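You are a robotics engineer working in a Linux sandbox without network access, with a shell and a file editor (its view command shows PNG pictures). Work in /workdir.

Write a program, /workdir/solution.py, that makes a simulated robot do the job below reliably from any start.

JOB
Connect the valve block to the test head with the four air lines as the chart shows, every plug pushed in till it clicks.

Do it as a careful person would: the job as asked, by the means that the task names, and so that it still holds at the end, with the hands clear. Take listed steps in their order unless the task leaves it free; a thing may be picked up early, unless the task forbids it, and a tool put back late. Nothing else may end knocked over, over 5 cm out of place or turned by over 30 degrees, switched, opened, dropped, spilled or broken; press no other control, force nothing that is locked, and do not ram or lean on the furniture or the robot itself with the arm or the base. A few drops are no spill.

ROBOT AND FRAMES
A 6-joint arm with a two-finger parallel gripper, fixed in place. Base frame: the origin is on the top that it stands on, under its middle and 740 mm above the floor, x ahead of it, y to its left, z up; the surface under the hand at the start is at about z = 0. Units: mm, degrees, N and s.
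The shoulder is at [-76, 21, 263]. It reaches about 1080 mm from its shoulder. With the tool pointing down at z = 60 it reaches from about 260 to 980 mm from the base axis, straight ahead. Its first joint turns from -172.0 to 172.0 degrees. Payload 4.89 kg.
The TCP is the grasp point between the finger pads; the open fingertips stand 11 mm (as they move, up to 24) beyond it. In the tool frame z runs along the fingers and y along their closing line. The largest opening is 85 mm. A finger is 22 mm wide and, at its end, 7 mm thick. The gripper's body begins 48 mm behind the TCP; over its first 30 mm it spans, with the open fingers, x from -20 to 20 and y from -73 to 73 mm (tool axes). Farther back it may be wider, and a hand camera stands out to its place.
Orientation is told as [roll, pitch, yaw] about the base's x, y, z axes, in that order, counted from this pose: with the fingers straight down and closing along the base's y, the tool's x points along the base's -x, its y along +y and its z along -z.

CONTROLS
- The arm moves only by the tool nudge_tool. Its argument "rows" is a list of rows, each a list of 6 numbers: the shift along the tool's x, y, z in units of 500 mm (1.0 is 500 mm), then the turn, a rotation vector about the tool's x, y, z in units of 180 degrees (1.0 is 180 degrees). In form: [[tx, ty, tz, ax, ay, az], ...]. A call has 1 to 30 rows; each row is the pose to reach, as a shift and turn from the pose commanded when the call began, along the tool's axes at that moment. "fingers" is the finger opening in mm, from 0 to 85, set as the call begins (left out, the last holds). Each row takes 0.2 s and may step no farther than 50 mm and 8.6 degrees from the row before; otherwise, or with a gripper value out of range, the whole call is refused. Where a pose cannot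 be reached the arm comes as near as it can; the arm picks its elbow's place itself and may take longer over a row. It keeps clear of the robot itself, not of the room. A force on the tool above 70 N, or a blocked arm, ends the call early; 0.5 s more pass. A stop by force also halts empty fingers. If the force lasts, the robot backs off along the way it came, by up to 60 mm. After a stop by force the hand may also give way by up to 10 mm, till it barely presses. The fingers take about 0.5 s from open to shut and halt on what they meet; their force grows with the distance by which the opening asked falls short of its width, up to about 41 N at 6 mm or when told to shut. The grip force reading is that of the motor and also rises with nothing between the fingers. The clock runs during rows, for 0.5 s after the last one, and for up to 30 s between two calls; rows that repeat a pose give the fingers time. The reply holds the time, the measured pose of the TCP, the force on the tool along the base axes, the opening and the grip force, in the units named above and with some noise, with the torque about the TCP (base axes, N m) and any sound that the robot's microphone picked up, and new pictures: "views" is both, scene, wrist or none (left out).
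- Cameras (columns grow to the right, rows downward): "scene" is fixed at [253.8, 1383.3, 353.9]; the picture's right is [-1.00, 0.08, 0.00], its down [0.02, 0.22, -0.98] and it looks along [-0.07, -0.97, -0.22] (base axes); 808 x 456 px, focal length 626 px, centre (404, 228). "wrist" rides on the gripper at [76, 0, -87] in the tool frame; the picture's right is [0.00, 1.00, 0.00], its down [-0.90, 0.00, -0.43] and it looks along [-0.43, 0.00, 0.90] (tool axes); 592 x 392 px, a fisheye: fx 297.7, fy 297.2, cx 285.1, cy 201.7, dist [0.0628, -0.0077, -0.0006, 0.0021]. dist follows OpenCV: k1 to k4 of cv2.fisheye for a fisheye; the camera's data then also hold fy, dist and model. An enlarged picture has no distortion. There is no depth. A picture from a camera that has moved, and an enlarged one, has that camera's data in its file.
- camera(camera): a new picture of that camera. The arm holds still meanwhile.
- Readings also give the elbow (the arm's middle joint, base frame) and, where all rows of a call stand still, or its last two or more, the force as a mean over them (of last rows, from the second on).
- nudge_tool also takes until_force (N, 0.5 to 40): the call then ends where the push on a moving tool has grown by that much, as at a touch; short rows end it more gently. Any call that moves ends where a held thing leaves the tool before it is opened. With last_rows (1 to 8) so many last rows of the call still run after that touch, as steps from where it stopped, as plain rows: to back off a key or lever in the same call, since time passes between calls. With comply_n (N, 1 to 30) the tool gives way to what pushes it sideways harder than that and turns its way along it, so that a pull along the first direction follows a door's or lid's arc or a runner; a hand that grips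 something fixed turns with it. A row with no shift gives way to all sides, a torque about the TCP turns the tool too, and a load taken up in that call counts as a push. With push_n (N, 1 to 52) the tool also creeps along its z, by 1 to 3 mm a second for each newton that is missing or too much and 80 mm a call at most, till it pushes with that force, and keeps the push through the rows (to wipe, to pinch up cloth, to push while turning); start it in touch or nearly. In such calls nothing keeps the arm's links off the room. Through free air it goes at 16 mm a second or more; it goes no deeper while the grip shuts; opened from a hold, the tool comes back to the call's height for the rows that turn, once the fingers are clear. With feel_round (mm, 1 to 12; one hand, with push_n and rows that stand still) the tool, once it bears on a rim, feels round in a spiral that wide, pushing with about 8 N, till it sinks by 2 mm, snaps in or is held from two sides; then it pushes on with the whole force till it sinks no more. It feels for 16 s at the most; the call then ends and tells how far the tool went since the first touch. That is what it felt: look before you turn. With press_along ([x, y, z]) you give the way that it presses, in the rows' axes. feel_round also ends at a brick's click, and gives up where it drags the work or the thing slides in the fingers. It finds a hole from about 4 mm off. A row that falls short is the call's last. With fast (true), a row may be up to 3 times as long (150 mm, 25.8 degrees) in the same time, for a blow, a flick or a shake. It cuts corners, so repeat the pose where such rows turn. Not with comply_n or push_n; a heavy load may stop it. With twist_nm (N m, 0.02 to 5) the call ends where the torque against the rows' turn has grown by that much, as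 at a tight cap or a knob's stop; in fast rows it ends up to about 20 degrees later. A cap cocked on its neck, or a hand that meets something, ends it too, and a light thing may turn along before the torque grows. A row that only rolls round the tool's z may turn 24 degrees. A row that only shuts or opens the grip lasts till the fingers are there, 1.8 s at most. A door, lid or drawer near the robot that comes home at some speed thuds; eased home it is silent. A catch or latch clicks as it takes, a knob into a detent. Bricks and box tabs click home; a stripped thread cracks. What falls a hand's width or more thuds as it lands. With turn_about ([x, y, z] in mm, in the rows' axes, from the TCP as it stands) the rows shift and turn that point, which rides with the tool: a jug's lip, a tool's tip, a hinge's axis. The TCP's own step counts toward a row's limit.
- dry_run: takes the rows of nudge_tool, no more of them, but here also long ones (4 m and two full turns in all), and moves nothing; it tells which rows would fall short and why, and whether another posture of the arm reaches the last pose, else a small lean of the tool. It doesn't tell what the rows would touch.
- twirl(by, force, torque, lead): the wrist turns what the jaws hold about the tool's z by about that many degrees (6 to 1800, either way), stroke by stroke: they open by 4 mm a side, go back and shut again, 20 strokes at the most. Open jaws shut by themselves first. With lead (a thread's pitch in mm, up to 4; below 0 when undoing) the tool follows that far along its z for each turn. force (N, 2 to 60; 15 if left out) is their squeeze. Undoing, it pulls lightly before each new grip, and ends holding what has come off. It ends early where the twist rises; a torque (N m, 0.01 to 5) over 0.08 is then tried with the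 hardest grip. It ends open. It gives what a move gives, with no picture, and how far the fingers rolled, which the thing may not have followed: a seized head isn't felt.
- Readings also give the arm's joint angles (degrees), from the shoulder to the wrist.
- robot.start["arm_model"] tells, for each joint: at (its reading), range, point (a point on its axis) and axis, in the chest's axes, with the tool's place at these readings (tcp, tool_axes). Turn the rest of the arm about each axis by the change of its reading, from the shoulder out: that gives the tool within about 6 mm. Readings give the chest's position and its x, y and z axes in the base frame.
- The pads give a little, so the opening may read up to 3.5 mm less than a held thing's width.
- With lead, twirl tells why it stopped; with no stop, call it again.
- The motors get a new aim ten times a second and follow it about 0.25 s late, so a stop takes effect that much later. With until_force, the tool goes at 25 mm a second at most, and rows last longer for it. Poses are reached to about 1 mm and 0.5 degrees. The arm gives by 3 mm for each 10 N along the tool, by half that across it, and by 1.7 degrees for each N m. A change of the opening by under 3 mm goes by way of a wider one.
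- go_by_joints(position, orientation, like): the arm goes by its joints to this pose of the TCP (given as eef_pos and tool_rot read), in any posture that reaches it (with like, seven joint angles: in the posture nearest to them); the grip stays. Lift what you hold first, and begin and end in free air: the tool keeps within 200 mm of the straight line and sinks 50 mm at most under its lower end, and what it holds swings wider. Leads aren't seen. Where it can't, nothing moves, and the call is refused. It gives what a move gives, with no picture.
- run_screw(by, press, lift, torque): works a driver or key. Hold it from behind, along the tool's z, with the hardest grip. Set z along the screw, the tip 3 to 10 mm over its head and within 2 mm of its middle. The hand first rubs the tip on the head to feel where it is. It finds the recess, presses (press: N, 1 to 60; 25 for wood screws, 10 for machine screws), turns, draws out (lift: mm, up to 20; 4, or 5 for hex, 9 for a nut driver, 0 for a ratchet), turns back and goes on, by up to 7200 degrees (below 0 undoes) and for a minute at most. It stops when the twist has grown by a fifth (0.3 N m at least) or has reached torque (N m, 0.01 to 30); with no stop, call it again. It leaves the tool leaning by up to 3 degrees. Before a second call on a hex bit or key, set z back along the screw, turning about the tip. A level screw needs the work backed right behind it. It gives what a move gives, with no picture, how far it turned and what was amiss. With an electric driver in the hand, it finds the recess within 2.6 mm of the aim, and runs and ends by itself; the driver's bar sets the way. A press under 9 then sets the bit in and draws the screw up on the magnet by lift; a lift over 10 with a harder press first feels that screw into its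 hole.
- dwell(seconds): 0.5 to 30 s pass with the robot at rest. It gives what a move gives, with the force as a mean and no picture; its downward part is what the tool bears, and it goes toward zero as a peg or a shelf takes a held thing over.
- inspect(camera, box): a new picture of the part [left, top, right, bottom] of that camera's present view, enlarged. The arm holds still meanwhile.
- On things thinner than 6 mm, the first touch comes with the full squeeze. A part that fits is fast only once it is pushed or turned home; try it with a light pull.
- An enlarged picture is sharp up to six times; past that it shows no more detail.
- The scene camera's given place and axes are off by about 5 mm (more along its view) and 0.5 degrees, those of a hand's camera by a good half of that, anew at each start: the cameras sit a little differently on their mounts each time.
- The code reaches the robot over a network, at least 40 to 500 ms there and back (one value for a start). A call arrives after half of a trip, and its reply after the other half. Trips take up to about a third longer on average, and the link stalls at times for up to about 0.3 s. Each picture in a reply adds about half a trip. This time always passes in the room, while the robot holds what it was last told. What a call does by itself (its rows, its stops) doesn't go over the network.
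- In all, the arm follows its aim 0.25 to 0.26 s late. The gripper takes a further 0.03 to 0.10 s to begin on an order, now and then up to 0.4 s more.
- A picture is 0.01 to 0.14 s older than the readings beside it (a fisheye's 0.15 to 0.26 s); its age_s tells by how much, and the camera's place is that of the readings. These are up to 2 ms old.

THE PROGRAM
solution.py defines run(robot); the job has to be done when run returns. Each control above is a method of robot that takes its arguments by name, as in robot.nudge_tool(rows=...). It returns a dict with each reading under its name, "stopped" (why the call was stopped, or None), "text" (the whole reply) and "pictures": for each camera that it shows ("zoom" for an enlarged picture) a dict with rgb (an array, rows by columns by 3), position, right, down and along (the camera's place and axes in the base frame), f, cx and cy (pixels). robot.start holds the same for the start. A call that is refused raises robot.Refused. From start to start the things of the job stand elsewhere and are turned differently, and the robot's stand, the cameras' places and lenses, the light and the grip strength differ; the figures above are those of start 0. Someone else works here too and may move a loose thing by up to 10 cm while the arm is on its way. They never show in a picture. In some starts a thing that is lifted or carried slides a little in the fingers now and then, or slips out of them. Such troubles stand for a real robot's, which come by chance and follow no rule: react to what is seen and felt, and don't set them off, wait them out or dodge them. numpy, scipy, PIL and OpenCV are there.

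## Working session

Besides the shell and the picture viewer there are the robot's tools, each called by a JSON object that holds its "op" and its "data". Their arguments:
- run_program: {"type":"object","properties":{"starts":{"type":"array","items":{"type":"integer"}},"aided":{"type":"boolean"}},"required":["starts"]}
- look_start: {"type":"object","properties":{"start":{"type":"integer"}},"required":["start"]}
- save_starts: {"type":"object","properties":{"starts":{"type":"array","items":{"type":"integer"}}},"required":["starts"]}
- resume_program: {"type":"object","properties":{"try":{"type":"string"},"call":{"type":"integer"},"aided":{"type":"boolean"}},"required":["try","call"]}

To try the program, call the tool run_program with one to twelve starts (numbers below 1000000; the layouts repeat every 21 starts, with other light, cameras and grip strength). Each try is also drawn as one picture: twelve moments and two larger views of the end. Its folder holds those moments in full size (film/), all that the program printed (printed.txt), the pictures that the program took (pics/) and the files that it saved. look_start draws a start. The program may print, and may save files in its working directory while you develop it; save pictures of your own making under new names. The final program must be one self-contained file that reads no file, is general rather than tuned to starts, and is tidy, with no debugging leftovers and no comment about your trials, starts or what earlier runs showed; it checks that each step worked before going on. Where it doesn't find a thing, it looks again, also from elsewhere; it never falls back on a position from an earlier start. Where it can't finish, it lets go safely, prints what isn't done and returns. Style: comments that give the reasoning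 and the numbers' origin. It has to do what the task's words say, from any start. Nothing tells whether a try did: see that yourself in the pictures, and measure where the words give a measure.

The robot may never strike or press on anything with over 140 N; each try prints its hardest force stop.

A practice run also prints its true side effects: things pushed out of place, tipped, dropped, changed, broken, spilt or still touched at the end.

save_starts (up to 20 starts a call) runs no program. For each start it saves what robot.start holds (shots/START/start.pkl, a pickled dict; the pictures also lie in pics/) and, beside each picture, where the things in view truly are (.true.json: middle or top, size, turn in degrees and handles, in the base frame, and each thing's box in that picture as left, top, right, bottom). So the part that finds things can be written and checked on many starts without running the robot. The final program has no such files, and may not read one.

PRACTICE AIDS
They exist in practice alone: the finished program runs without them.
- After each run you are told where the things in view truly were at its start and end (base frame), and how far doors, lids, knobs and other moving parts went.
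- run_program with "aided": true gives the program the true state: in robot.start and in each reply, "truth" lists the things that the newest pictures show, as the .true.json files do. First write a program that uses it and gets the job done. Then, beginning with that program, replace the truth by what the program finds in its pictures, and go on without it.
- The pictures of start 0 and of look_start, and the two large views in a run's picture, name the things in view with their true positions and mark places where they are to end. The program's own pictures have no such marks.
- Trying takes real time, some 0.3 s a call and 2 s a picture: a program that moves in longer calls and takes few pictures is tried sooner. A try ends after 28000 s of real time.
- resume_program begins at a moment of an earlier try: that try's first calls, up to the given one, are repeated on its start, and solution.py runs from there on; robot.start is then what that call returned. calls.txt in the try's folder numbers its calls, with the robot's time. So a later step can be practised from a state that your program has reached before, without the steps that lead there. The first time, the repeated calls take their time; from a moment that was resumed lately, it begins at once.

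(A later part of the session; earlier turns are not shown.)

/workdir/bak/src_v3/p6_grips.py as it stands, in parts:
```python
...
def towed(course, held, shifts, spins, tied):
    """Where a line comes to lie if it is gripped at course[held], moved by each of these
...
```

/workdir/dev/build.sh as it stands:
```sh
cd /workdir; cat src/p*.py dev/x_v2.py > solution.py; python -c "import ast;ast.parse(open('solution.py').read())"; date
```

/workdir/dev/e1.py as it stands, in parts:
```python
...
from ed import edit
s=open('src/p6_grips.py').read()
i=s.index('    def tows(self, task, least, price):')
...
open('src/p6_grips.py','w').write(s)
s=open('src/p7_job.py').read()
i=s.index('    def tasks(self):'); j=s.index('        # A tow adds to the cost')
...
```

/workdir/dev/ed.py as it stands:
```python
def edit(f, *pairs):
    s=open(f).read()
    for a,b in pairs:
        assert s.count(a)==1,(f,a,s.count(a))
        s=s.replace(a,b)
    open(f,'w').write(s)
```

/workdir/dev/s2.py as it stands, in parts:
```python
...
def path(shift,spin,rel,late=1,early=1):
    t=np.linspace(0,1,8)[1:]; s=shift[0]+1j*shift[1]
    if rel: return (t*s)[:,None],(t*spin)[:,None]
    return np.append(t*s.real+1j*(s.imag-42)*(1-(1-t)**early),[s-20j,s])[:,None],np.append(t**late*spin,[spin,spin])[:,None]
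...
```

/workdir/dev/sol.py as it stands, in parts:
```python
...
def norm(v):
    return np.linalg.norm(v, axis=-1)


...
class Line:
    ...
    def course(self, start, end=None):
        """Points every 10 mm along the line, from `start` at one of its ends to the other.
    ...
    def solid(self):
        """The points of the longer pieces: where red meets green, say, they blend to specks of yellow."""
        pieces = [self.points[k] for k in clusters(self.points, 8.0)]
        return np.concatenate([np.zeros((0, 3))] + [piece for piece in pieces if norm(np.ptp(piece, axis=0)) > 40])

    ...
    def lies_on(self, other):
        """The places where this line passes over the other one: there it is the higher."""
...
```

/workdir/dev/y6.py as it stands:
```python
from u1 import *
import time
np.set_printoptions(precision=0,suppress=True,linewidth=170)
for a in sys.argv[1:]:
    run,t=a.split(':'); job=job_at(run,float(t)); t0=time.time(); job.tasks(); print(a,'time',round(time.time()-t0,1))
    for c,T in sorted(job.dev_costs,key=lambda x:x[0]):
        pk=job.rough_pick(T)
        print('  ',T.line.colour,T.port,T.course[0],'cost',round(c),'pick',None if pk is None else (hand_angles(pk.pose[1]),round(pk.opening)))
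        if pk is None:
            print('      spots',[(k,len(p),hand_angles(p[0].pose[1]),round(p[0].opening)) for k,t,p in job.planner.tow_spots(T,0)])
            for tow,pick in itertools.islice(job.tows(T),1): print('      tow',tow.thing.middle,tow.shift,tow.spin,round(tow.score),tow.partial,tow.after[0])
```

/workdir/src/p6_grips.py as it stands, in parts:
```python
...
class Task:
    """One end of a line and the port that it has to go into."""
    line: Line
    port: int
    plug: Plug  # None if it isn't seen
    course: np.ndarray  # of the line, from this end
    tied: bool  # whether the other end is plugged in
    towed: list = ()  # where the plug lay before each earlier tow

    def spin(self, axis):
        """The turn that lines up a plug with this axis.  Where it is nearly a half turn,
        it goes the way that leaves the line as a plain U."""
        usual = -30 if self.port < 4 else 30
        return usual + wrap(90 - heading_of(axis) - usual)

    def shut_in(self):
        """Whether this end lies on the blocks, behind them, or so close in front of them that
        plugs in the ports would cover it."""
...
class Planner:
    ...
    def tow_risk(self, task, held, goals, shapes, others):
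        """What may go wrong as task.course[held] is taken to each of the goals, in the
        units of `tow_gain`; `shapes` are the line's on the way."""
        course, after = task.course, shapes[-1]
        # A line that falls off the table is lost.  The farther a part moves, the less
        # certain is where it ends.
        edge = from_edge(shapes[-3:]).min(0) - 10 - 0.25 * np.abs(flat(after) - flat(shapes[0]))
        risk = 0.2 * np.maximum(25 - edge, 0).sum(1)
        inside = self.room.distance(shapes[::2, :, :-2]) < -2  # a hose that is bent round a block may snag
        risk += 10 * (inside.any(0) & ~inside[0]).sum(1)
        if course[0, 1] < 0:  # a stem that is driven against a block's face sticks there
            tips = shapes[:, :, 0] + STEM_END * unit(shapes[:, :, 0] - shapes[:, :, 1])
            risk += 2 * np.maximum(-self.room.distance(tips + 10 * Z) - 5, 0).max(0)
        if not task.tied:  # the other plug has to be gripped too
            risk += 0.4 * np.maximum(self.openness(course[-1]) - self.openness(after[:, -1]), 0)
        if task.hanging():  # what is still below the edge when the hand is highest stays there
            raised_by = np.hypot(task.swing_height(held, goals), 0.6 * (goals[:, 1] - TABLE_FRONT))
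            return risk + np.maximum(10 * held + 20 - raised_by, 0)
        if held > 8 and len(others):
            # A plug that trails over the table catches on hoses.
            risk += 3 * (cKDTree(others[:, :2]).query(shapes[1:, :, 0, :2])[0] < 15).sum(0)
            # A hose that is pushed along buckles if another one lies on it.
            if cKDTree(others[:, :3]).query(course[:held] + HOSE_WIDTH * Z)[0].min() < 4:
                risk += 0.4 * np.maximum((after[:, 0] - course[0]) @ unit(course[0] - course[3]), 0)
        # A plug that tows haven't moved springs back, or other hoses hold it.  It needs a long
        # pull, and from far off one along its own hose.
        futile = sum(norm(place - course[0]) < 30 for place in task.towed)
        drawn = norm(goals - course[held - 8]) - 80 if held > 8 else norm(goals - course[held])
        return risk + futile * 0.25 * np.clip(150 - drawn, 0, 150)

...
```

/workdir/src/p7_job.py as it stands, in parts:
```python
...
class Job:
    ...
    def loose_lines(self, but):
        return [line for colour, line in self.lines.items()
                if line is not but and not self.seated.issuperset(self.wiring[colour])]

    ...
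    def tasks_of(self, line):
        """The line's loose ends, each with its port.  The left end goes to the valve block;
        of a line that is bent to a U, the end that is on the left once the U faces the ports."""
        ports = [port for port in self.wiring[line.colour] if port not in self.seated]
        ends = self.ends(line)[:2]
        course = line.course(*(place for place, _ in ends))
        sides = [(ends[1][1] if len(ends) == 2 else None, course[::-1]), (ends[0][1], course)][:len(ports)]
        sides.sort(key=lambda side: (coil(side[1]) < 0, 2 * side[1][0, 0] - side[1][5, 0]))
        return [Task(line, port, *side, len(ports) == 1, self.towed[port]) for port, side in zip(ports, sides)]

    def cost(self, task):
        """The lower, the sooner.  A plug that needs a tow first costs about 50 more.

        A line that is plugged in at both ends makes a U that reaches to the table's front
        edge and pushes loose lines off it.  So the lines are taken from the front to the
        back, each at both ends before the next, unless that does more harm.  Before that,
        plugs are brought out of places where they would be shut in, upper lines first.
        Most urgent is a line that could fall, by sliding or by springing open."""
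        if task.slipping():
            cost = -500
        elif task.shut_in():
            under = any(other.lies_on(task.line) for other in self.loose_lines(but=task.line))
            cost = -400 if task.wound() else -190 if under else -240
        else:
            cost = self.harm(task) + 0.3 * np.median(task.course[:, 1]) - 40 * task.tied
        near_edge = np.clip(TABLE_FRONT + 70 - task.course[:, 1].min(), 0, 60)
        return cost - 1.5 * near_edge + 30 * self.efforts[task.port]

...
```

```bash
cd /workdir && export OMP_NUM_THREADS=1 && cat > /tmp/e.py <<'E'
import sys; sys.path.insert(0,'dev')
from ed import edit
edit('src/p6_grips.py',
('''    towed: list = ()  # where the plug lay before each earlier tow
''','''    towed: list = ()  # where the plug lay before each earlier tow
    under: list = ()  # the lines that lie on this one
'''),
('''        if held > 8 and len(others):
''','''        for other in task.under:  # carried across a hose that lies on it, the line gets wrapped round that
            ways = np.linspace(course[held], goals, 30)[..., :2]
            across = np.maximum.accumulate(cKDTree(other.solid[:, :2]).query(ways)[0] < 6)
            risk += 0.15 * across.mean(0) * norm(goals - course[held])
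        if held > 8 and len(others):
'''))
edit('src/p7_job.py',
('''        return [Task(line, port, *side, len(ports) == 1, self.towed[port]) for port, side in zip(ports, sides)]
''','''        under = [other for other in self.lines.values() if other is not line and other.lies_on(line)]
        return [Task(line, port, *side, len(ports) == 1, self.towed[port], under) for port, side in zip(ports, sides)]
'''),
('''            under = any(other.lies_on(task.line) for other in self.loose_lines(but=task.line))
''','''            under = any(other in task.under for other in self.loose_lines(but=task.line))
'''))
E
python /tmp/e.py && python dev/y6.py 059_start444:408 059_start444:458 057_start402:481 063_start3024:250 && python dev/y7.py && sh dev/build.sh && awk 'length>120' src/p*.py
```

```text
059_start444:408 time 0.6
   green 7 [442. -52.   7.] cost 76 pick None
      spots [(5, 2, array([29., 22., -0.]), 36), (23, 2, array([ 6., 22.,  0.]), 27), (27, 2, array([ 1., -0.,  0.]), 36), (55, 12, array([165.,   2.,   0.]), 26)]
      tow [208. -49.   4.] [-117.  -43.    0.] -30 2 False [ 316. -147.    7.]
   green 2 [-100.  -13.    7.] cost 163 pick None
      spots [(0, 12, array([165.,   2.,   0.]), 26), (5, 4, array([-1., 22.,  0.]), 27), (27, 4, array([-15.,  -0.,   0.]), 27), (51, 2, array([30., 22., -0.]), 36)]
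      tow [-100.  -13.    7.] [-34. -29.   0.] 0 38 False [-135.  -42.    7.]
059_start444:458 time 0.6
   green 2 [ 60. -24.   7.] cost -200 pick None
      spots [(5, 12, array([90., -4.,  0.]), 19), (9, 12, array([ 36., -14.,   0.]), 19), (13, 5, array([ 8., 14.,  0.]), 19), (55, 12, array([ 9., -6.,  0.]), 26)]
      tow [  27. -109.   36.] [42. 15.  0.] -30 30 False [ 185. -113.    7.]
   green 7 [ 195. -149.    9.] cost 75 pick (array([ 9., 15.,  0.]), 26)
057_start402:481 time 0.7
   green 7 [325. -24.   7.] cost -191 pick None
      spots [(13, 10, array([41., 22.,  0.]), 19), (17, 12, array([17., -0.,  0.]), 19), (25, 12, array([15., -0.,  0.]), 19), (55, 12, array([174.,   3.,   0.]), 26)]
      tow [209. -74.   4.] [ -8. -44.   0.] -60 16 False [ 314. -179.    7.]
   green 2 [-199. -173.    7.] cost 76 pick (array([174.,  23.,   0.]), 26)
063_start3024:250 time 0.8
   green 7 [372. -28.   7.] cost -132 pick None
      spots [(5, 3, array([46., 16.,  0.]), 27), (33, 10, array([  2., -13.,   0.]), 19), (37, 12, array([-2., -1.,  0.]), 19), (55, 12, array([174.,  -0.,   0.]), 26)]
      tow [348. -69.   9.] [ 14. -79.   0.] -60 7 False [ 410. -148.    7.]
   blue 6 [456.  25.   7.] cost 195 pick None
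      spots [(31, 2, array([ 3., 25.,  0.]), 36), (51, 2, array([ 9., 22.,  0.]), 12), (55, 12, array([-170.,   -0.,    0.]), 26)]
      tow [ 204. -159.    8.] [0. 0. 0.] -60 -38 False [456. -13.   7.]
   blue 0 [ -23. -222.    7.] cost 196 pick (array([-170.,   18.,    0.]), 26)
   green 2 [-115. -171.    7.] cost 229 pick (array([174.,  18.,   0.]), 26)
length 572.996930016021
time 0.4
   green 7 [456. -22.   7.] 569.0173285716396 cost -10 pick False
      spots [(0, 11, array([ 0., -0., 12.]), 26), (27, 3, array([-4., -0.,  0.]), 19)]
      tow [456. -22.   7.] [-14. -79.   0.] 0 36 False [ 438. -102.    7.] True
      tow [456. -22.   7.] [ 14. -79.   0.] 0 36 False [ 461. -100.    7.] True
      tow [456. -22.   7.] [-40. -69.   0.] 0 36 False [415. -92.   7.] True
      tow [456. -22.   7.] [ 40. -69.   0.] 0 34 False [478. -87.   7.] True
length 578.260145689132
time 0.6
   green 2 [320. -24.   8.] 572.9879764772144 cost -165 pick False
      spots [(7, 3, array([111.,  -0.,   0.]), 12), (19, 12, array([-161.,   -0.,    0.]), 19), (23, 12, array([172.,  -0.,   0.]), 19), (43, 12, array([-43.,  -4.,   0.]), 19)]
      tow [328. -96.   4.] [ 75. -27.   0.] 60 0 False [346. -87.   7.] True
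      tow [ 431. -135.    4.] [-235.   86.    0.] 30 0 False [ 76. -98.   7.] True
      tow [328. -96.   4.] [320.   0.   0.] -60 -2 False [704. -48.   7.] True
      tow [328. -96.   4.] [-117.  -43.    0.] 60 -3 True [ 159. -106.    7.] True
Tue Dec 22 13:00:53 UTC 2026
```

{"op": "run_program", "data": {"starts": [3045,3046,3048,3050,3051,3053,3054,3055,3056,3057,3062,3064]}}

```text
start 3045: the program ran to its end; ended at 453 s after 322 calls; force stops 0; side effects: none; picture: runs/064_start3045/film.png
truly, at the start (base frame, mm): blue air line middle [126.0, 400.0, 5.0]; blue air plug middle [255.0, 645.0, 7.0], turned -26.0 degrees; blue air plug middle [-25.0, 169.0, 7.0], turned 141.0 degrees; yellow air line middle [90.0, 532.0, 4.0]; yellow air plug middle [292.0, 720.0, 7.0], turned -39.0 degrees; yellow air plug middle [-113.0, 344.0, 7.0], turned 131.0 degrees; green air line middle [178.0, 479.0, 9.0]; green air plug middle [337.0, 705.0, 8.0], turned -33.0 degrees; green air plug middle [-9.0, 277.0, 7.0], turned 134.0 degrees; red air line middle [186.0, 495.0, 5.0]; red air plug middle [432.0, 621.0, 7.0], turned 114.0 degrees; red air plug middle [-47.0, 347.0, 7.0], turned -53.0 degrees
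truly, at the end (base frame, mm): blue air line middle [70.0, 453.0, 22.0]; blue air plug middle [268.0, 474.0, 40.0], turned -135.0 degrees; blue air plug middle [49.0, 255.0, 40.0], turned -154.0 degrees; yellow air line middle [56.0, 448.0, 24.0]; yellow air plug middle [240.0, 446.0, 40.0], turned 31.0 degrees; yellow air plug middle [105.0, 311.0, 40.0], turned 47.0 degrees; green air line middle [32.0, 423.0, 23.0]; green air plug middle [211.0, 418.0, 40.0], turned -137.0 degrees; green air plug middle [21.0, 227.0, 40.0], turned -136.0 degrees; red air line middle [33.0, 437.0, 21.0]; red air plug middle [184.0, 389.0, 40.0], turned 44.0 degrees; red air plug middle [77.0, 283.0, 40.0], turned 47.0 degrees
all four lines are connected as the chart shows

start 3046: the program ran to its end; ended at 609 s after 427 calls; force stops 0; side effects: none; picture: runs/064_start3046/film.png
truly, at the start (base frame, mm): blue air line middle [349.0, 241.0, 5.0]; blue air plug middle [624.0, 216.0, 7.0], turned 83.0 degrees; blue air plug middle [73.0, 251.0, 7.0], turned -93.0 degrees; yellow air line middle [473.0, 289.0, 4.0]; yellow air plug middle [749.0, 308.0, 7.0], turned -38.0 degrees; yellow air plug middle [196.0, 288.0, 7.0], turned -84.0 degrees; green air line middle [501.0, 209.0, 4.0]; green air plug middle [777.0, 229.0, 7.0], turned 91.0 degrees; green air plug middle [225.0, 192.0, 7.0], turned 90.0 degrees; red air line middle [322.0, 250.0, 4.0]; red air plug middle [597.0, 242.0, 7.0], turned -89.0 degrees; red air plug middle [50.0, 210.0, 7.0], turned -75.0 degrees
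truly, at the end (base frame, mm): blue air line middle [411.0, 269.0, 20.0]; blue air plug middle [575.0, 146.0, 40.0], turned -172.0 degrees; blue air plug middle [265.0, 146.0, 40.0], turned -2.0 degrees; yellow air line middle [420.0, 281.0, 22.0]; yellow air plug middle [535.0, 146.0, 40.0], turned -173.0 degrees; yellow air plug middle [345.0, 146.0, 40.0], turned 2.0 degrees; green air line middle [368.0, 274.0, 20.0]; green air plug middle [495.0, 146.0, 40.0], turned 178.0 degrees; green air plug middle [225.0, 146.0, 40.0], turned 177.0 degrees; red air line middle [350.0, 282.0, 24.0]; red air plug middle [455.0, 146.0, 40.0], turned 177.0 degrees; red air plug middle [305.0, 146.0, 40.0], turned 1.0 degrees
all four lines are connected as the chart shows

start 3048: the program ran to its end; ended at 608 s after 360 calls; force stops 0; side effects: none; picture: runs/064_start3048/film.png
truly, at the start (base frame, mm): blue air line middle [444.0, -397.0, 4.0]; blue air plug middle [676.0, -548.0, 7.0], turned -128.0 degrees; blue air plug middle [215.0, -242.0, 7.0], turned -117.0 degrees; yellow air line middle [370.0, -245.0, 4.0]; yellow air plug middle [565.0, -441.0, 7.0], turned -127.0 degrees; yellow air plug middle [174.0, -49.0, 7.0], turned 43.0 degrees; green air line middle [284.0, -422.0, 4.0]; green air plug middle [488.0, -608.0, 7.0], turned 39.0 degrees; green air plug middle [80.0, -235.0, 7.0], turned 44.0 degrees; red air line middle [376.0, -356.0, 5.0]; red air plug middle [567.0, -556.0, 7.0], turned 44.0 degrees; red air plug middle [196.0, -145.0, 7.0], turned -142.0 degrees
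truly, at the end (base frame, mm): blue air line middle [377.0, -349.0, 19.0]; blue air plug middle [404.0, -550.0, 40.0], turned 139.0 degrees; blue air plug middle [184.0, -332.0, 40.0], turned -34.0 degrees; yellow air line middle [384.0, -343.0, 21.0]; yellow air plug middle [375.0, -523.0, 40.0], turned 138.0 degrees; yellow air plug middle [241.0, -388.0, 40.0], turned -37.0 degrees; green air line middle [351.0, -315.0, 21.0]; green air plug middle [347.0, -495.0, 40.0], turned -42.0 degrees; green air plug middle [157.0, -303.0, 39.0], turned 149.0 degrees; red air line middle [355.0, -304.0, 23.0]; red air plug middle [319.0, -466.0, 40.0], turned 138.0 degrees; red air plug middle [212.0, -360.0, 40.0], turned -45.0 degrees
all four lines are connected as the chart shows

start 3050: the program ran to its end; ended at 448 s after 254 calls; force stops 0; side effects: none; picture: runs/064_start3050/film.png
truly, at the start (base frame, mm): blue air line middle [414.0, 246.0, 4.0]; blue air plug middle [690.0, 266.0, 7.0], turned 91.0 degrees; blue air plug middle [138.0, 226.0, 7.0], turned 93.0 degrees; yellow air line middle [427.0, 338.0, 4.0]; yellow air plug middle [685.0, 411.0, 7.0], turned 118.0 degrees; yellow air plug middle [152.0, 324.0, 7.0], turned 89.0 degrees; green air line middle [574.0, 301.0, 4.0]; green air plug middle [851.0, 289.0, 7.0], turned 83.0 degrees; green air plug middle [298.0, 318.0, 7.0], turned -95.0 degrees; red air line middle [495.0, 340.0, 5.0]; red air plug middle [770.0, 324.0, 7.0], turned -93.0 degrees; red air plug middle [219.0, 356.0, 7.0], turned 89.0 degrees
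truly, at the end (base frame, mm): blue air line middle [511.0, 320.0, 20.0]; blue air plug middle [675.0, 196.0, 40.0], turned 179.0 degrees; blue air plug middle [365.0, 196.0, 40.0], turned 5.0 degrees; yellow air line middle [513.0, 330.0, 24.0]; yellow air plug middle [635.0, 196.0, 40.0], turned -51.0 degrees; yellow air plug middle [445.0, 196.0, 40.0], turned 3.0 degrees; green air line middle [472.0, 323.0, 20.0]; green air plug middle [595.0, 196.0, 40.0], turned -180.0 degrees; green air plug middle [325.0, 196.0, 40.0], turned 58.0 degrees; red air line middle [476.0, 337.0, 22.0]; red air plug middle [555.0, 196.0, 40.0], turned -178.0 degrees; red air plug middle [405.0, 196.0, 40.0], turned 2.0 degrees
all four lines are connected as the chart shows

start 3051: the program ran to its end; ended at 588 s after 348 calls; force stops 0; side effects: none; picture: runs/064_start3051/film.png
truly, at the start (base frame, mm): blue air line middle [353.0, -385.0, 36.0]; blue air plug middle [198.0, -572.0, 96.0], turned -66.0 degrees; blue air plug middle [402.0, -125.0, 7.0], turned 174.0 degrees; yellow air line middle [496.0, -506.0, 4.0]; yellow air plug middle [511.0, -782.0, 7.0], turned -169.0 degrees; yellow air plug middle [481.0, -230.0, 7.0], turned 1.0 degrees; green air line middle [320.0, -395.0, 4.0]; green air plug middle [350.0, -670.0, 7.0], turned -4.0 degrees; green air plug middle [291.0, -120.0, 7.0], turned 2.0 degrees; red air line middle [376.0, -513.0, 4.0]; red air plug middle [424.0, -785.0, 7.0], turned 4.0 degrees; red air plug middle [329.0, -241.0, 7.0], turned -168.0 degrees; air line chart middle [83.0, -814.0, 133.0], turned 118.0 degrees
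truly, at the end (base frame, mm): blue air line middle [419.0, -411.0, 18.0]; blue air plug middle [296.0, -575.0, 40.0], turned 93.0 degrees; blue air plug middle [296.0, -265.0, 40.0], turned -89.0 degrees; yellow air line middle [429.0, -409.0, 21.0]; yellow air plug middle [297.0, -535.0, 40.0], turned -146.0 degrees; yellow air plug middle [296.0, -345.0, 40.0], turned -89.0 degrees; green air line middle [426.0, -365.0, 20.0]; green air plug middle [297.0, -495.0, 40.0], turned 85.0 degrees; green air plug middle [296.0, -225.0, 40.0], turned 95.0 degrees; red air line middle [436.0, -370.0, 24.0]; red air plug middle [296.0, -455.0, 40.0], turned -175.0 degrees; red air plug middle [296.0, -305.0, 40.0], turned -90.0 degrees
all four lines are connected as the chart shows

start 3053: the program ran to its end; ended at 555 s after 331 calls; force stops 0; side effects: none; picture: runs/064_start3053/film.png
truly, at the start (base frame, mm): blue air line middle [515.0, 290.0, 4.0]; blue air plug middle [790.0, 290.0, 7.0], turned 87.0 degrees; blue air plug middle [250.0, 237.0, 7.0], turned 108.0 degrees; yellow air line middle [417.0, 233.0, 8.0]; yellow air plug middle [691.0, 195.0, 7.0], turned 89.0 degrees; yellow air plug middle [152.0, 308.0, 7.0], turned -112.0 degrees; green air line middle [623.0, 249.0, 4.0]; green air plug middle [899.0, 258.0, 7.0], turned 89.0 degrees; green air plug middle [351.0, 210.0, 7.0], turned 101.0 degrees; red air line middle [679.0, 337.0, 4.0]; red air plug middle [955.0, 350.0, 7.0], turned 89.0 degrees; red air plug middle [403.0, 325.0, 7.0], turned -86.0 degrees
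truly, at the end (base frame, mm): blue air line middle [567.0, 321.0, 22.0]; blue air plug middle [725.0, 196.0, 40.0], turned -171.0 degrees; blue air plug middle [415.0, 196.0, 40.0], turned -180.0 degrees; yellow air line middle [570.0, 334.0, 24.0]; yellow air plug middle [685.0, 196.0, 40.0], turned 16.0 degrees; yellow air plug middle [495.0, 196.0, 40.0], turned -124.0 degrees; green air line middle [532.0, 319.0, 23.0]; green air plug middle [645.0, 196.0, 40.0], turned 176.0 degrees; green air plug middle [375.0, 196.0, 40.0], turned -1.0 degrees; red air line middle [524.0, 337.0, 24.0]; red air plug middle [605.0, 196.0, 40.0], turned 1.0 degrees; red air plug middle [455.0, 196.0, 40.0], turned 1.0 degrees
all four lines are connected as the chart shows

start 3054: the program ran to its end; ended at 517 s after 334 calls; force stops 0; side effects: none; picture: runs/064_start3054/film.png
truly, at the start (base frame, mm): blue air line middle [411.0, 219.0, 10.0]; blue air plug middle [683.0, 191.0, 7.0], turned 75.0 degrees; blue air plug middle [138.0, 197.0, 8.0], turned -110.0 degrees; yellow air line middle [520.0, 389.0, 4.0]; yellow air plug middle [796.0, 382.0, 7.0], turned -84.0 degrees; yellow air plug middle [244.0, 397.0, 7.0], turned 87.0 degrees; green air line middle [364.0, 221.0, 8.0]; green air plug middle [638.0, 228.0, 8.0], turned -170.0 degrees; green air plug middle [94.0, 179.0, 7.0], turned 97.0 degrees; red air line middle [488.0, 243.0, 4.0]; red air plug middle [764.0, 261.0, 7.0], turned 92.0 degrees; red air plug middle [212.0, 225.0, 7.0], turned -68.0 degrees
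truly, at the end (base frame, mm): blue air line middle [407.0, 315.0, 21.0]; blue air plug middle [575.0, 196.0, 40.0], turned -2.0 degrees; blue air plug middle [265.0, 196.0, 40.0], turned -1.0 degrees; yellow air line middle [401.0, 324.0, 23.0]; yellow air plug middle [535.0, 196.0, 40.0], turned -73.0 degrees; yellow air plug middle [345.0, 196.0, 40.0], turned 3.0 degrees; green air line middle [364.0, 323.0, 24.0]; green air plug middle [495.0, 196.0, 40.0], turned 178.0 degrees; green air plug middle [225.0, 196.0, 40.0], turned 176.0 degrees; red air line middle [392.0, 335.0, 24.0]; red air plug middle [455.0, 196.0, 40.0], turned 178.0 degrees; red air plug middle [305.0, 196.0, 40.0], turned -177.0 degrees
all four lines are connected as the chart shows

start 3055: the program ran to its end; ended at 457 s after 249 calls; force stops 0; side effects: none; picture: runs/064_start3055/film.png
truly, at the start (base frame, mm): blue air line middle [389.0, -511.0, 4.0]; blue air plug middle [387.0, -787.0, 7.0], turned -4.0 degrees; blue air plug middle [392.0, -234.0, 7.0], turned -2.0 degrees; yellow air line middle [462.0, -411.0, 4.0]; yellow air plug middle [485.0, -686.0, 7.0], turned 3.0 degrees; yellow air plug middle [417.0, -140.0, 7.0], turned 13.0 degrees; green air line middle [356.0, -492.0, 4.0]; green air plug middle [351.0, -768.0, 7.0], turned -10.0 degrees; green air plug middle [362.0, -215.0, 7.0], turned -5.0 degrees; red air line middle [459.0, -464.0, 5.0]; red air plug middle [421.0, -734.0, 7.0], turned 179.0 degrees; red air plug middle [564.0, -213.0, -8.0], turned 40.0 degrees
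truly, at the end (base frame, mm): blue air line middle [419.0, -513.0, 19.0]; blue air plug middle [295.0, -674.0, 40.0], turned 100.0 degrees; blue air plug middle [295.0, -365.0, 40.0], turned 87.0 degrees; yellow air line middle [425.0, -507.0, 23.0]; yellow air plug middle [295.0, -635.0, 40.0], turned 94.0 degrees; yellow air plug middle [295.0, -445.0, 40.0], turned 77.0 degrees; green air line middle [426.0, -462.0, 20.0]; green air plug middle [295.0, -595.0, 40.0], turned 87.0 degrees; green air plug middle [295.0, -325.0, 40.0], turned -89.0 degrees; red air line middle [435.0, -469.0, 21.0]; red air plug middle [295.0, -555.0, 40.0], turned 126.0 degrees; red air plug middle [295.0, -405.0, 40.0], turned -90.0 degrees
all four lines are connected as the chart shows

start 3056: the program ran to its end; ended at 416 s after 250 calls; force stops 0; side effects: none; picture: runs/064_start3056/film.png
truly, at the start (base frame, mm): blue air line middle [472.0, 315.0, 4.0]; blue air plug middle [748.0, 307.0, 7.0], turned 85.0 degrees; blue air plug middle [195.0, 322.0, 7.0], turned 87.0 degrees; yellow air line middle [345.0, 449.0, 4.0]; yellow air plug middle [622.0, 448.0, 7.0], turned -82.0 degrees; yellow air plug middle [69.0, 449.0, 7.0], turned 88.0 degrees; green air line middle [449.0, 263.0, 4.0]; green air plug middle [724.0, 239.0, 7.0], turned 77.0 degrees; green air plug middle [173.0, 287.0, 7.0], turned 82.0 degrees; red air line middle [454.0, 421.0, 4.0]; red air plug middle [730.0, 426.0, 7.0], turned 88.0 degrees; red air plug middle [177.0, 417.0, 7.0], turned -88.0 degrees; air line chart middle [790.0, -5.0, 133.0], turned -147.0 degrees
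truly, at the end (base frame, mm): blue air line middle [411.0, 369.0, 19.0]; blue air plug middle [575.0, 246.0, 40.0], turned -179.0 degrees; blue air plug middle [265.0, 246.0, 40.0], turned 175.0 degrees; yellow air line middle [409.0, 378.0, 21.0]; yellow air plug middle [535.0, 246.0, 40.0], turned -36.0 degrees; yellow air plug middle [345.0, 246.0, 40.0], turned 3.0 degrees; green air line middle [366.0, 376.0, 20.0]; green air plug middle [495.0, 246.0, 40.0], turned -5.0 degrees; green air plug middle [225.0, 246.0, 40.0], turned -173.0 degrees; red air line middle [370.0, 387.0, 23.0]; red air plug middle [455.0, 246.0, 40.0], turned -2.0 degrees; red air plug middle [305.0, 246.0, 40.0], turned 1.0 degrees
all four lines are connected as the chart shows

start 3057: the program ran to its end; ended at 1196 s after 699 calls; force stops 0; side effects: none; picture: runs/064_start3057/film.png
truly, at the start (base frame, mm): blue air line middle [533.0, 379.0, 7.0]; blue air plug middle [795.0, 454.0, 7.0], turned 115.0 degrees; blue air plug middle [261.0, 342.0, 7.0], turned -84.0 degrees; yellow air line middle [502.0, 342.0, 5.0]; yellow air plug middle [776.0, 361.0, 7.0], turned -93.0 degrees; yellow air plug middle [246.0, 257.0, 7.0], turned 133.0 degrees; green air line middle [376.0, 307.0, 4.0]; green air plug middle [652.0, 304.0, 7.0], turned 80.0 degrees; green air plug middle [99.0, 311.0, 7.0], turned 87.0 degrees; red air line middle [436.0, 382.0, 7.0]; red air plug middle [711.0, 374.0, 7.0], turned -93.0 degrees; red air plug middle [162.0, 416.0, 7.0], turned 81.0 degrees; air line chart middle [812.0, 26.0, 133.0], turned -152.0 degrees
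truly, at the end (base frame, mm): blue air line middle [399.0, 367.0, 25.0]; blue air plug middle [574.0, 246.0, 40.0], turned 3.0 degrees; blue air plug middle [266.0, 247.0, 40.0], turned 3.0 degrees; yellow air line middle [403.0, 371.0, 23.0]; yellow air plug middle [535.0, 246.0, 40.0], turned -178.0 degrees; yellow air plug middle [344.0, 246.0, 40.0], turned -6.0 degrees; green air line middle [358.0, 366.0, 20.0]; green air plug middle [495.0, 247.0, 41.0], turned 2.0 degrees; green air plug middle [225.0, 246.0, 40.0], turned 142.0 degrees; red air line middle [371.0, 379.0, 23.0]; red air plug middle [456.0, 246.0, 40.0], turned -180.0 degrees; red air plug middle [305.0, 247.0, 40.0], turned 16.0 degrees
all four lines are connected as the chart shows

start 3062: the program ran to its end; ended at 474 s after 295 calls; force stops 0; side effects: none; picture: runs/064_start3062/film.png
truly, at the start (base frame, mm): blue air line middle [520.0, 344.0, 4.0]; blue air plug middle [795.0, 338.0, 7.0], turned 93.0 degrees; blue air plug middle [246.0, 337.0, 7.0], turned 96.0 degrees; yellow air line middle [676.0, 357.0, 27.0]; yellow air plug middle [925.0, 444.0, 7.0], turned -86.0 degrees; yellow air plug middle [496.0, 176.0, 74.0], turned -162.0 degrees; green air line middle [515.0, 282.0, 4.0]; green air plug middle [791.0, 271.0, 7.0], turned 80.0 degrees; green air plug middle [239.0, 293.0, 7.0], turned 84.0 degrees; red air line middle [468.0, 307.0, 35.0]; red air plug middle [370.0, 243.0, 13.0], turned 130.0 degrees; red air plug middle [300.0, 403.0, 8.0], turned -110.0 degrees
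truly, at the end (base frame, mm): blue air line middle [506.0, 368.0, 18.0]; blue air plug middle [674.0, 246.0, 40.0], turned -176.0 degrees; blue air plug middle [365.0, 246.0, 40.0], turned 24.0 degrees; yellow air line middle [507.0, 377.0, 24.0]; yellow air plug middle [635.0, 246.0, 40.0], turned -163.0 degrees; yellow air plug middle [445.0, 246.0, 40.0], turned 10.0 degrees; green air line middle [462.0, 376.0, 19.0]; green air plug middle [595.0, 246.0, 40.0], turned 162.0 degrees; green air plug middle [325.0, 246.0, 40.0], turned 179.0 degrees; red air line middle [481.0, 387.0, 22.0]; red air plug middle [555.0, 247.0, 40.0], turned 3.0 degrees; red air plug middle [405.0, 246.0, 40.0], turned -1.0 degrees
all four lines are connected as the chart shows

start 3064: the program ran to its end; ended at 692 s after 373 calls; force stops 0; side effects: none; picture: runs/064_start3064/film.png
truly, at the start (base frame, mm): blue air line middle [430.0, -481.0, 4.0]; blue air plug middle [456.0, -755.0, 7.0], turned 1.0 degrees; blue air plug middle [377.0, -211.0, 7.0], turned 16.0 degrees; yellow air line middle [332.0, -383.0, 31.0]; yellow air plug middle [209.0, -580.0, 129.0], turned -64.0 degrees; yellow air plug middle [356.0, -122.0, 7.0], turned -178.0 degrees; green air line middle [364.0, -469.0, 7.0]; green air plug middle [409.0, -742.0, 7.0], turned 8.0 degrees; green air plug middle [326.0, -195.0, 7.0], turned -175.0 degrees; red air line middle [453.0, -356.0, 4.0]; red air plug middle [508.0, -626.0, 7.0], turned 10.0 degrees; red air plug middle [392.0, -87.0, 7.0], turned 0.0 degrees
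truly, at the end (base frame, mm): blue air line middle [421.0, -411.0, 25.0]; blue air plug middle [296.0, -575.0, 40.0], turned 98.0 degrees; blue air plug middle [296.0, -265.0, 40.0], turned 89.0 degrees; yellow air line middle [420.0, -403.0, 20.0]; yellow air plug middle [296.0, -535.0, 40.0], turned -90.0 degrees; yellow air plug middle [296.0, -345.0, 40.0], turned -89.0 degrees; green air line middle [422.0, -381.0, 28.0]; green air plug middle [296.0, -495.0, 40.0], turned -93.0 degrees; green air plug middle [296.0, -225.0, 40.0], turned 93.0 degrees; red air line middle [438.0, -382.0, 25.0]; red air plug middle [296.0, -455.0, 40.0], turned 117.0 degrees; red air plug middle [296.0, -305.0, 40.0], turned -87.0 degrees
all four lines are connected as the chart shows
```

```bash
cd /workdir && export OMP_NUM_THREADS=1 && cp -r src bak/src_v13 && for d in runs/064_*; do echo "== $d tows $(grep -c 'been moved' $d/dev.txt)"; grep -E "ODD|None|False$|failed|heard|!!!|gap .* for|given up|come out" $d/dev.txt | sed 's/the force on the tool changed by as much//' | cut -c1-120; done; python dev/show.py 064_start3057 064_start3048
```

```text
== runs/064_start3045 tows 3
     t 37 heard None stop stopped in row 4:  a F (-0 1 1) at (354 -185 26) gap 25.7
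     t 361 heard None stop stopped in row 4:  a F (-0 -0 1) at (70 -173 26) gap 26.4
     ODD grip skew 15 roll 0 w 7.0 open 27 gap 4.9 -> True
     t 429 heard None stop stopped in row 4:  a F (1 0 2) at (-129 -148 26) gap 26.2
== runs/064_start3046 tows 6
     ODD grip skew 15 roll 12 w 14.0 open 34 gap 13.5 -> True
     at (60 -191 91)     grip -> None 0 []
     t 301 heard None stop stopped in row 4:  a F (0 1 -0) at (164 -138 24) gap 18.7
     t 342 heard None stop stopped in row 4:  a F (-1 -0 1) at (101 -160 24) gap 12.1
     ODD grip skew 0 roll 12 w 14.0 open 26 gap 13.5 -> True
== runs/064_start3048 tows 5
     t 207 heard None stop stopped in row 4:  a F (-0 -0 1) at (419 -147 26) gap 26.3
     by (-41 -28 4) w 7.0 shift (-63 -108) -60 lift 44 27 score -63 False
     t 423 heard None stop stopped in row 1:  a F (-0 -0 1) at (206 -115 25) gap 5.7
     t 424 heard None stop stopped in row 1:  a F (1 0 0) at (206 -115 25) gap 5.7
     t 453 heard None stop stopped in row 4:  a F (-1 -0 0) at (354 -47 29) gap 26.1
     ODD grip skew 0 roll 12 w 14.0 open 26 gap 13.5 -> True
== runs/064_start3050 tows 1
     at (-179 -124 106)     grip -> None 0 []
  t82 connect red 3 (-150 -122 7) 161 -> None
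     t 225 heard None stop stopped in row 4:  a F (-0 -1 -1) at (489 -139 26) gap 26.1
== runs/064_start3051 tows 3
     close look failed blue (4 84 97) t 66
     ODD grip skew -30 roll 12 w 14.0 open 43 gap 14.0 -> True
     t 337 heard None stop stopped in row 4:  a F (-1 0 0) at (-126 -15 26) gap 25.8
     ODD grip skew -30 roll 12 w 14.0 open 43 gap 14.1 -> True
     t 476 heard None stop stopped in row 1:  a F (1 0 -0) at (456 -16 31) gap 14.1
     t 511 heard None stop stopped in row 4:  a F (1 -0 0) at (-91 -66 26) gap 25.7
== runs/064_start3053 tows 5
     at (462 -113 91)     grip -> None 0 []
     ODD grip skew 30 roll 0 w 7.0 open 29 gap 5.1 -> True
     at (469 -106 95)     grip -> None 0 []
     ODD grip skew -15 roll 0 w 7.0 open 27 gap 5.6 -> True
== runs/064_start3054 tows 4
     t 114 heard None stop stopped in row 4:  a F (0 0 1) at (-84 -69 24) gap 19.6
     at (125 -61 102)     grip -> None 0 []
     at (-78 33 94)     grip -> None 0 []
  t220 tow blue 6 (435 -13 7) seen -> None
  t263 tow blue 6 (441 -11 7) seen -> None
     at (171 -9 99)     grip -> None 0 []
     ODD grip skew 15 roll 12 w 14.0 open 34 gap 14.0 -> True
== runs/064_start3055 tows 1
== runs/064_start3056 tows 1
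     ODD grip skew 0 roll 12 w 14.0 open 26 gap 14.1 -> True
== runs/064_start3057 tows 18
     ODD grip skew 15 roll 0 w 7.0 open 27 gap 5.0 -> True
     t 74 heard None stop stopped in row 4:  a F (0 -0 1) at (403 -178 26) gap 26.2
     ODD grip skew -30 roll -12 w 14.0 open 43 gap 13.7 -> True
     t 153 heard None stop stopped in row 4:  a F (0 -0 2) at (-161 -8 26) gap 26.3
     ODD grip skew -30 roll 0 w 7.0 open 36 gap 5.3 -> True
     at (352 -217 97)     grip -> None 0 []
  t223 connect blue 6 (346 -153 7) 32 -> None
     ODD grip skew -30 roll 0 w 7.0 open 36 gap 5.1 -> True
     t 453 heard None stop stopped in row 4:  a F (1 0 0) at (-59 -88 34) gap 26.1
     ODD grip skew 0 roll -12 w 14.0 open 26 gap 13.4 -> True
     gap 0.0 for 14.0
     ODD grip skew -15 roll -12 w 14.0 open 34 gap 33.9 -> False
  t472 tow blue 0 (-68 -77 7) seen -> False
     gap 0.2 for 14.0
     ODD grip skew 30 roll -12 w 14.0 open 43 gap 43.4 -> False
  t696 tow green 2 (-63 -55 7) seen -> False
     at (115 -76 113)     grip -> None 0 []
  t723 tow blue 0 (-53 -35 7) seen -> None
     ODD grip skew 30 roll -12 w 14.0 open 43 gap 12.4 -> True
     t 753 heard None stop stopped in row 2: the held thing left the tool; the commande F (-1 0 -0) at (-69 -56 40) gap 
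     at (90 -150 107)     grip -> None 0 []
     gap 0.0 for 14.0
     ODD grip skew -30 roll -12 w 14.0 open 39 gap 40.2 -> False
  t858 tow blue 0 (9 -40 9) seen -> False
     by (327 -168 13) w 7.0 shift (40 69) -60 lift 35 22 score -72 False
     gap 0.0 for 14.0
  t966 tow blue 0 (-23 -70 9) seen -> False
     at (-122 -114 101)     grip -> None 0 []
== runs/064_start3062 tows 2
     t 162 heard None stop stopped in row 4:  a F (-0 -0 1) at (334 -152 24) gap 19.6
== runs/064_start3064 tows 4
     ODD grip skew -30 roll 0 w 14.0 open 43 gap 14.0 -> True
     ODD grip skew 15 roll -12 w 14.0 open 34 gap 13.7 -> True
  t581 connect green 2 (-101 -112 7) 164 -> False
```

View /workdir/dev/a.png

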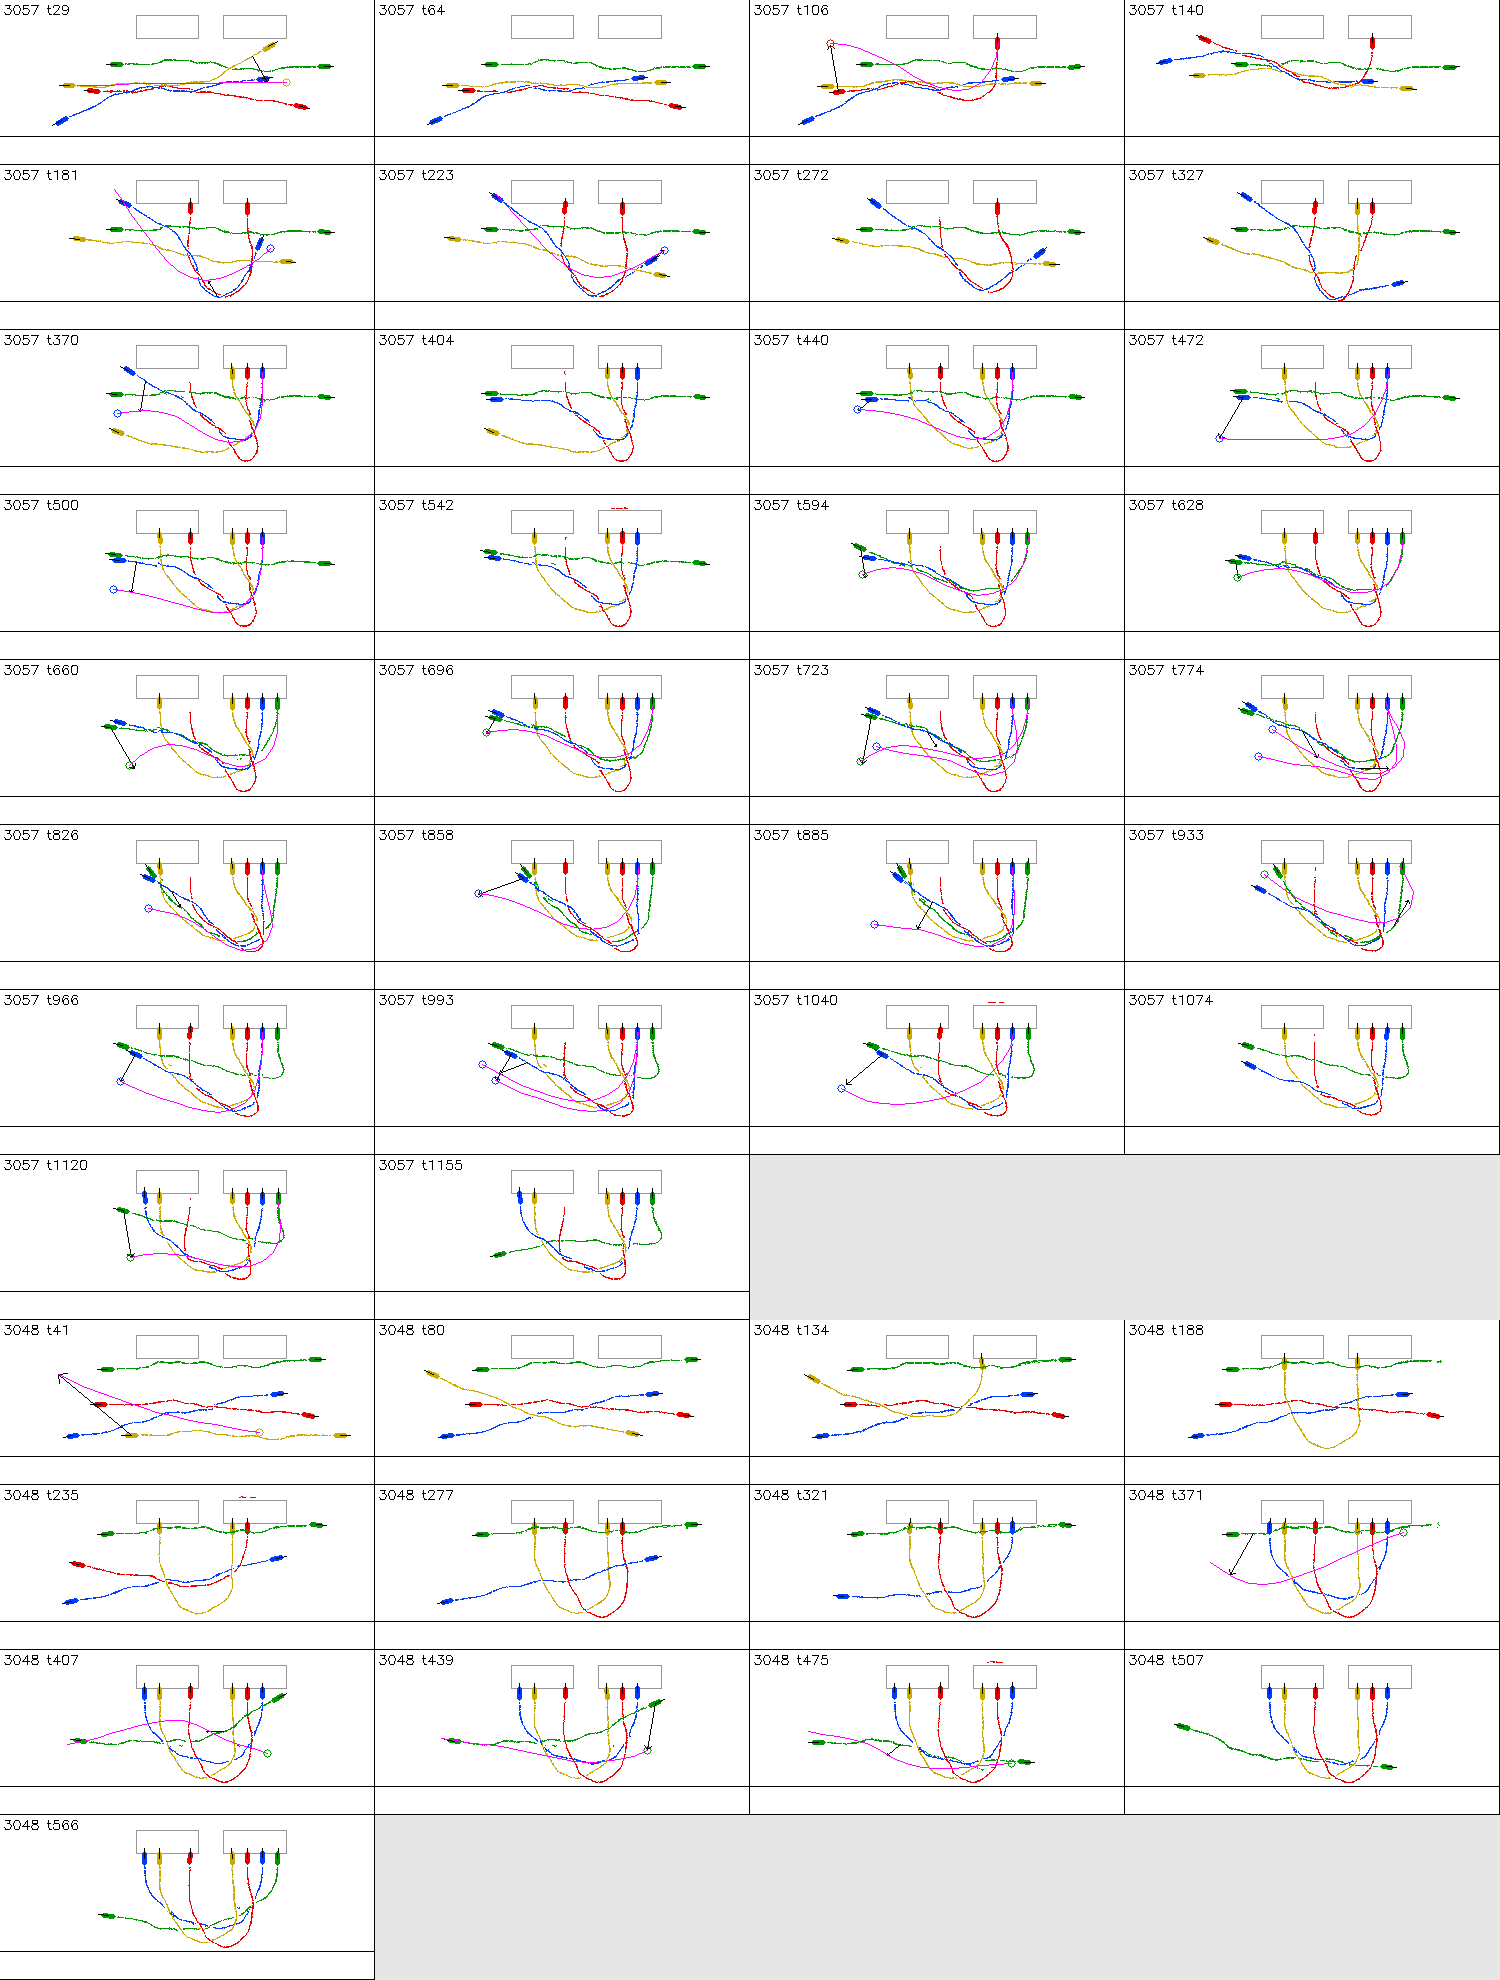

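```bash
cd /workdir; ls; wc -l src/p*.py; ls runs | tail -15
```

```text
bak
dev
pics
runs
shots
solution.py
src
start0
   415 src/p1_base.py
   153 src/p2_room.py
   233 src/p3_bench.py
   106 src/p4_chart.py
   344 src/p5_lines.py
   461 src/p6_grips.py
   448 src/p7_job.py
  2160 total
063_start3027
063_start3030
063_start3035
064_start3045
064_start3046
064_start3048
064_start3050
064_start3051
064_start3053
064_start3054
064_start3055
064_start3056
064_start3057
064_start3062
064_start3064
```

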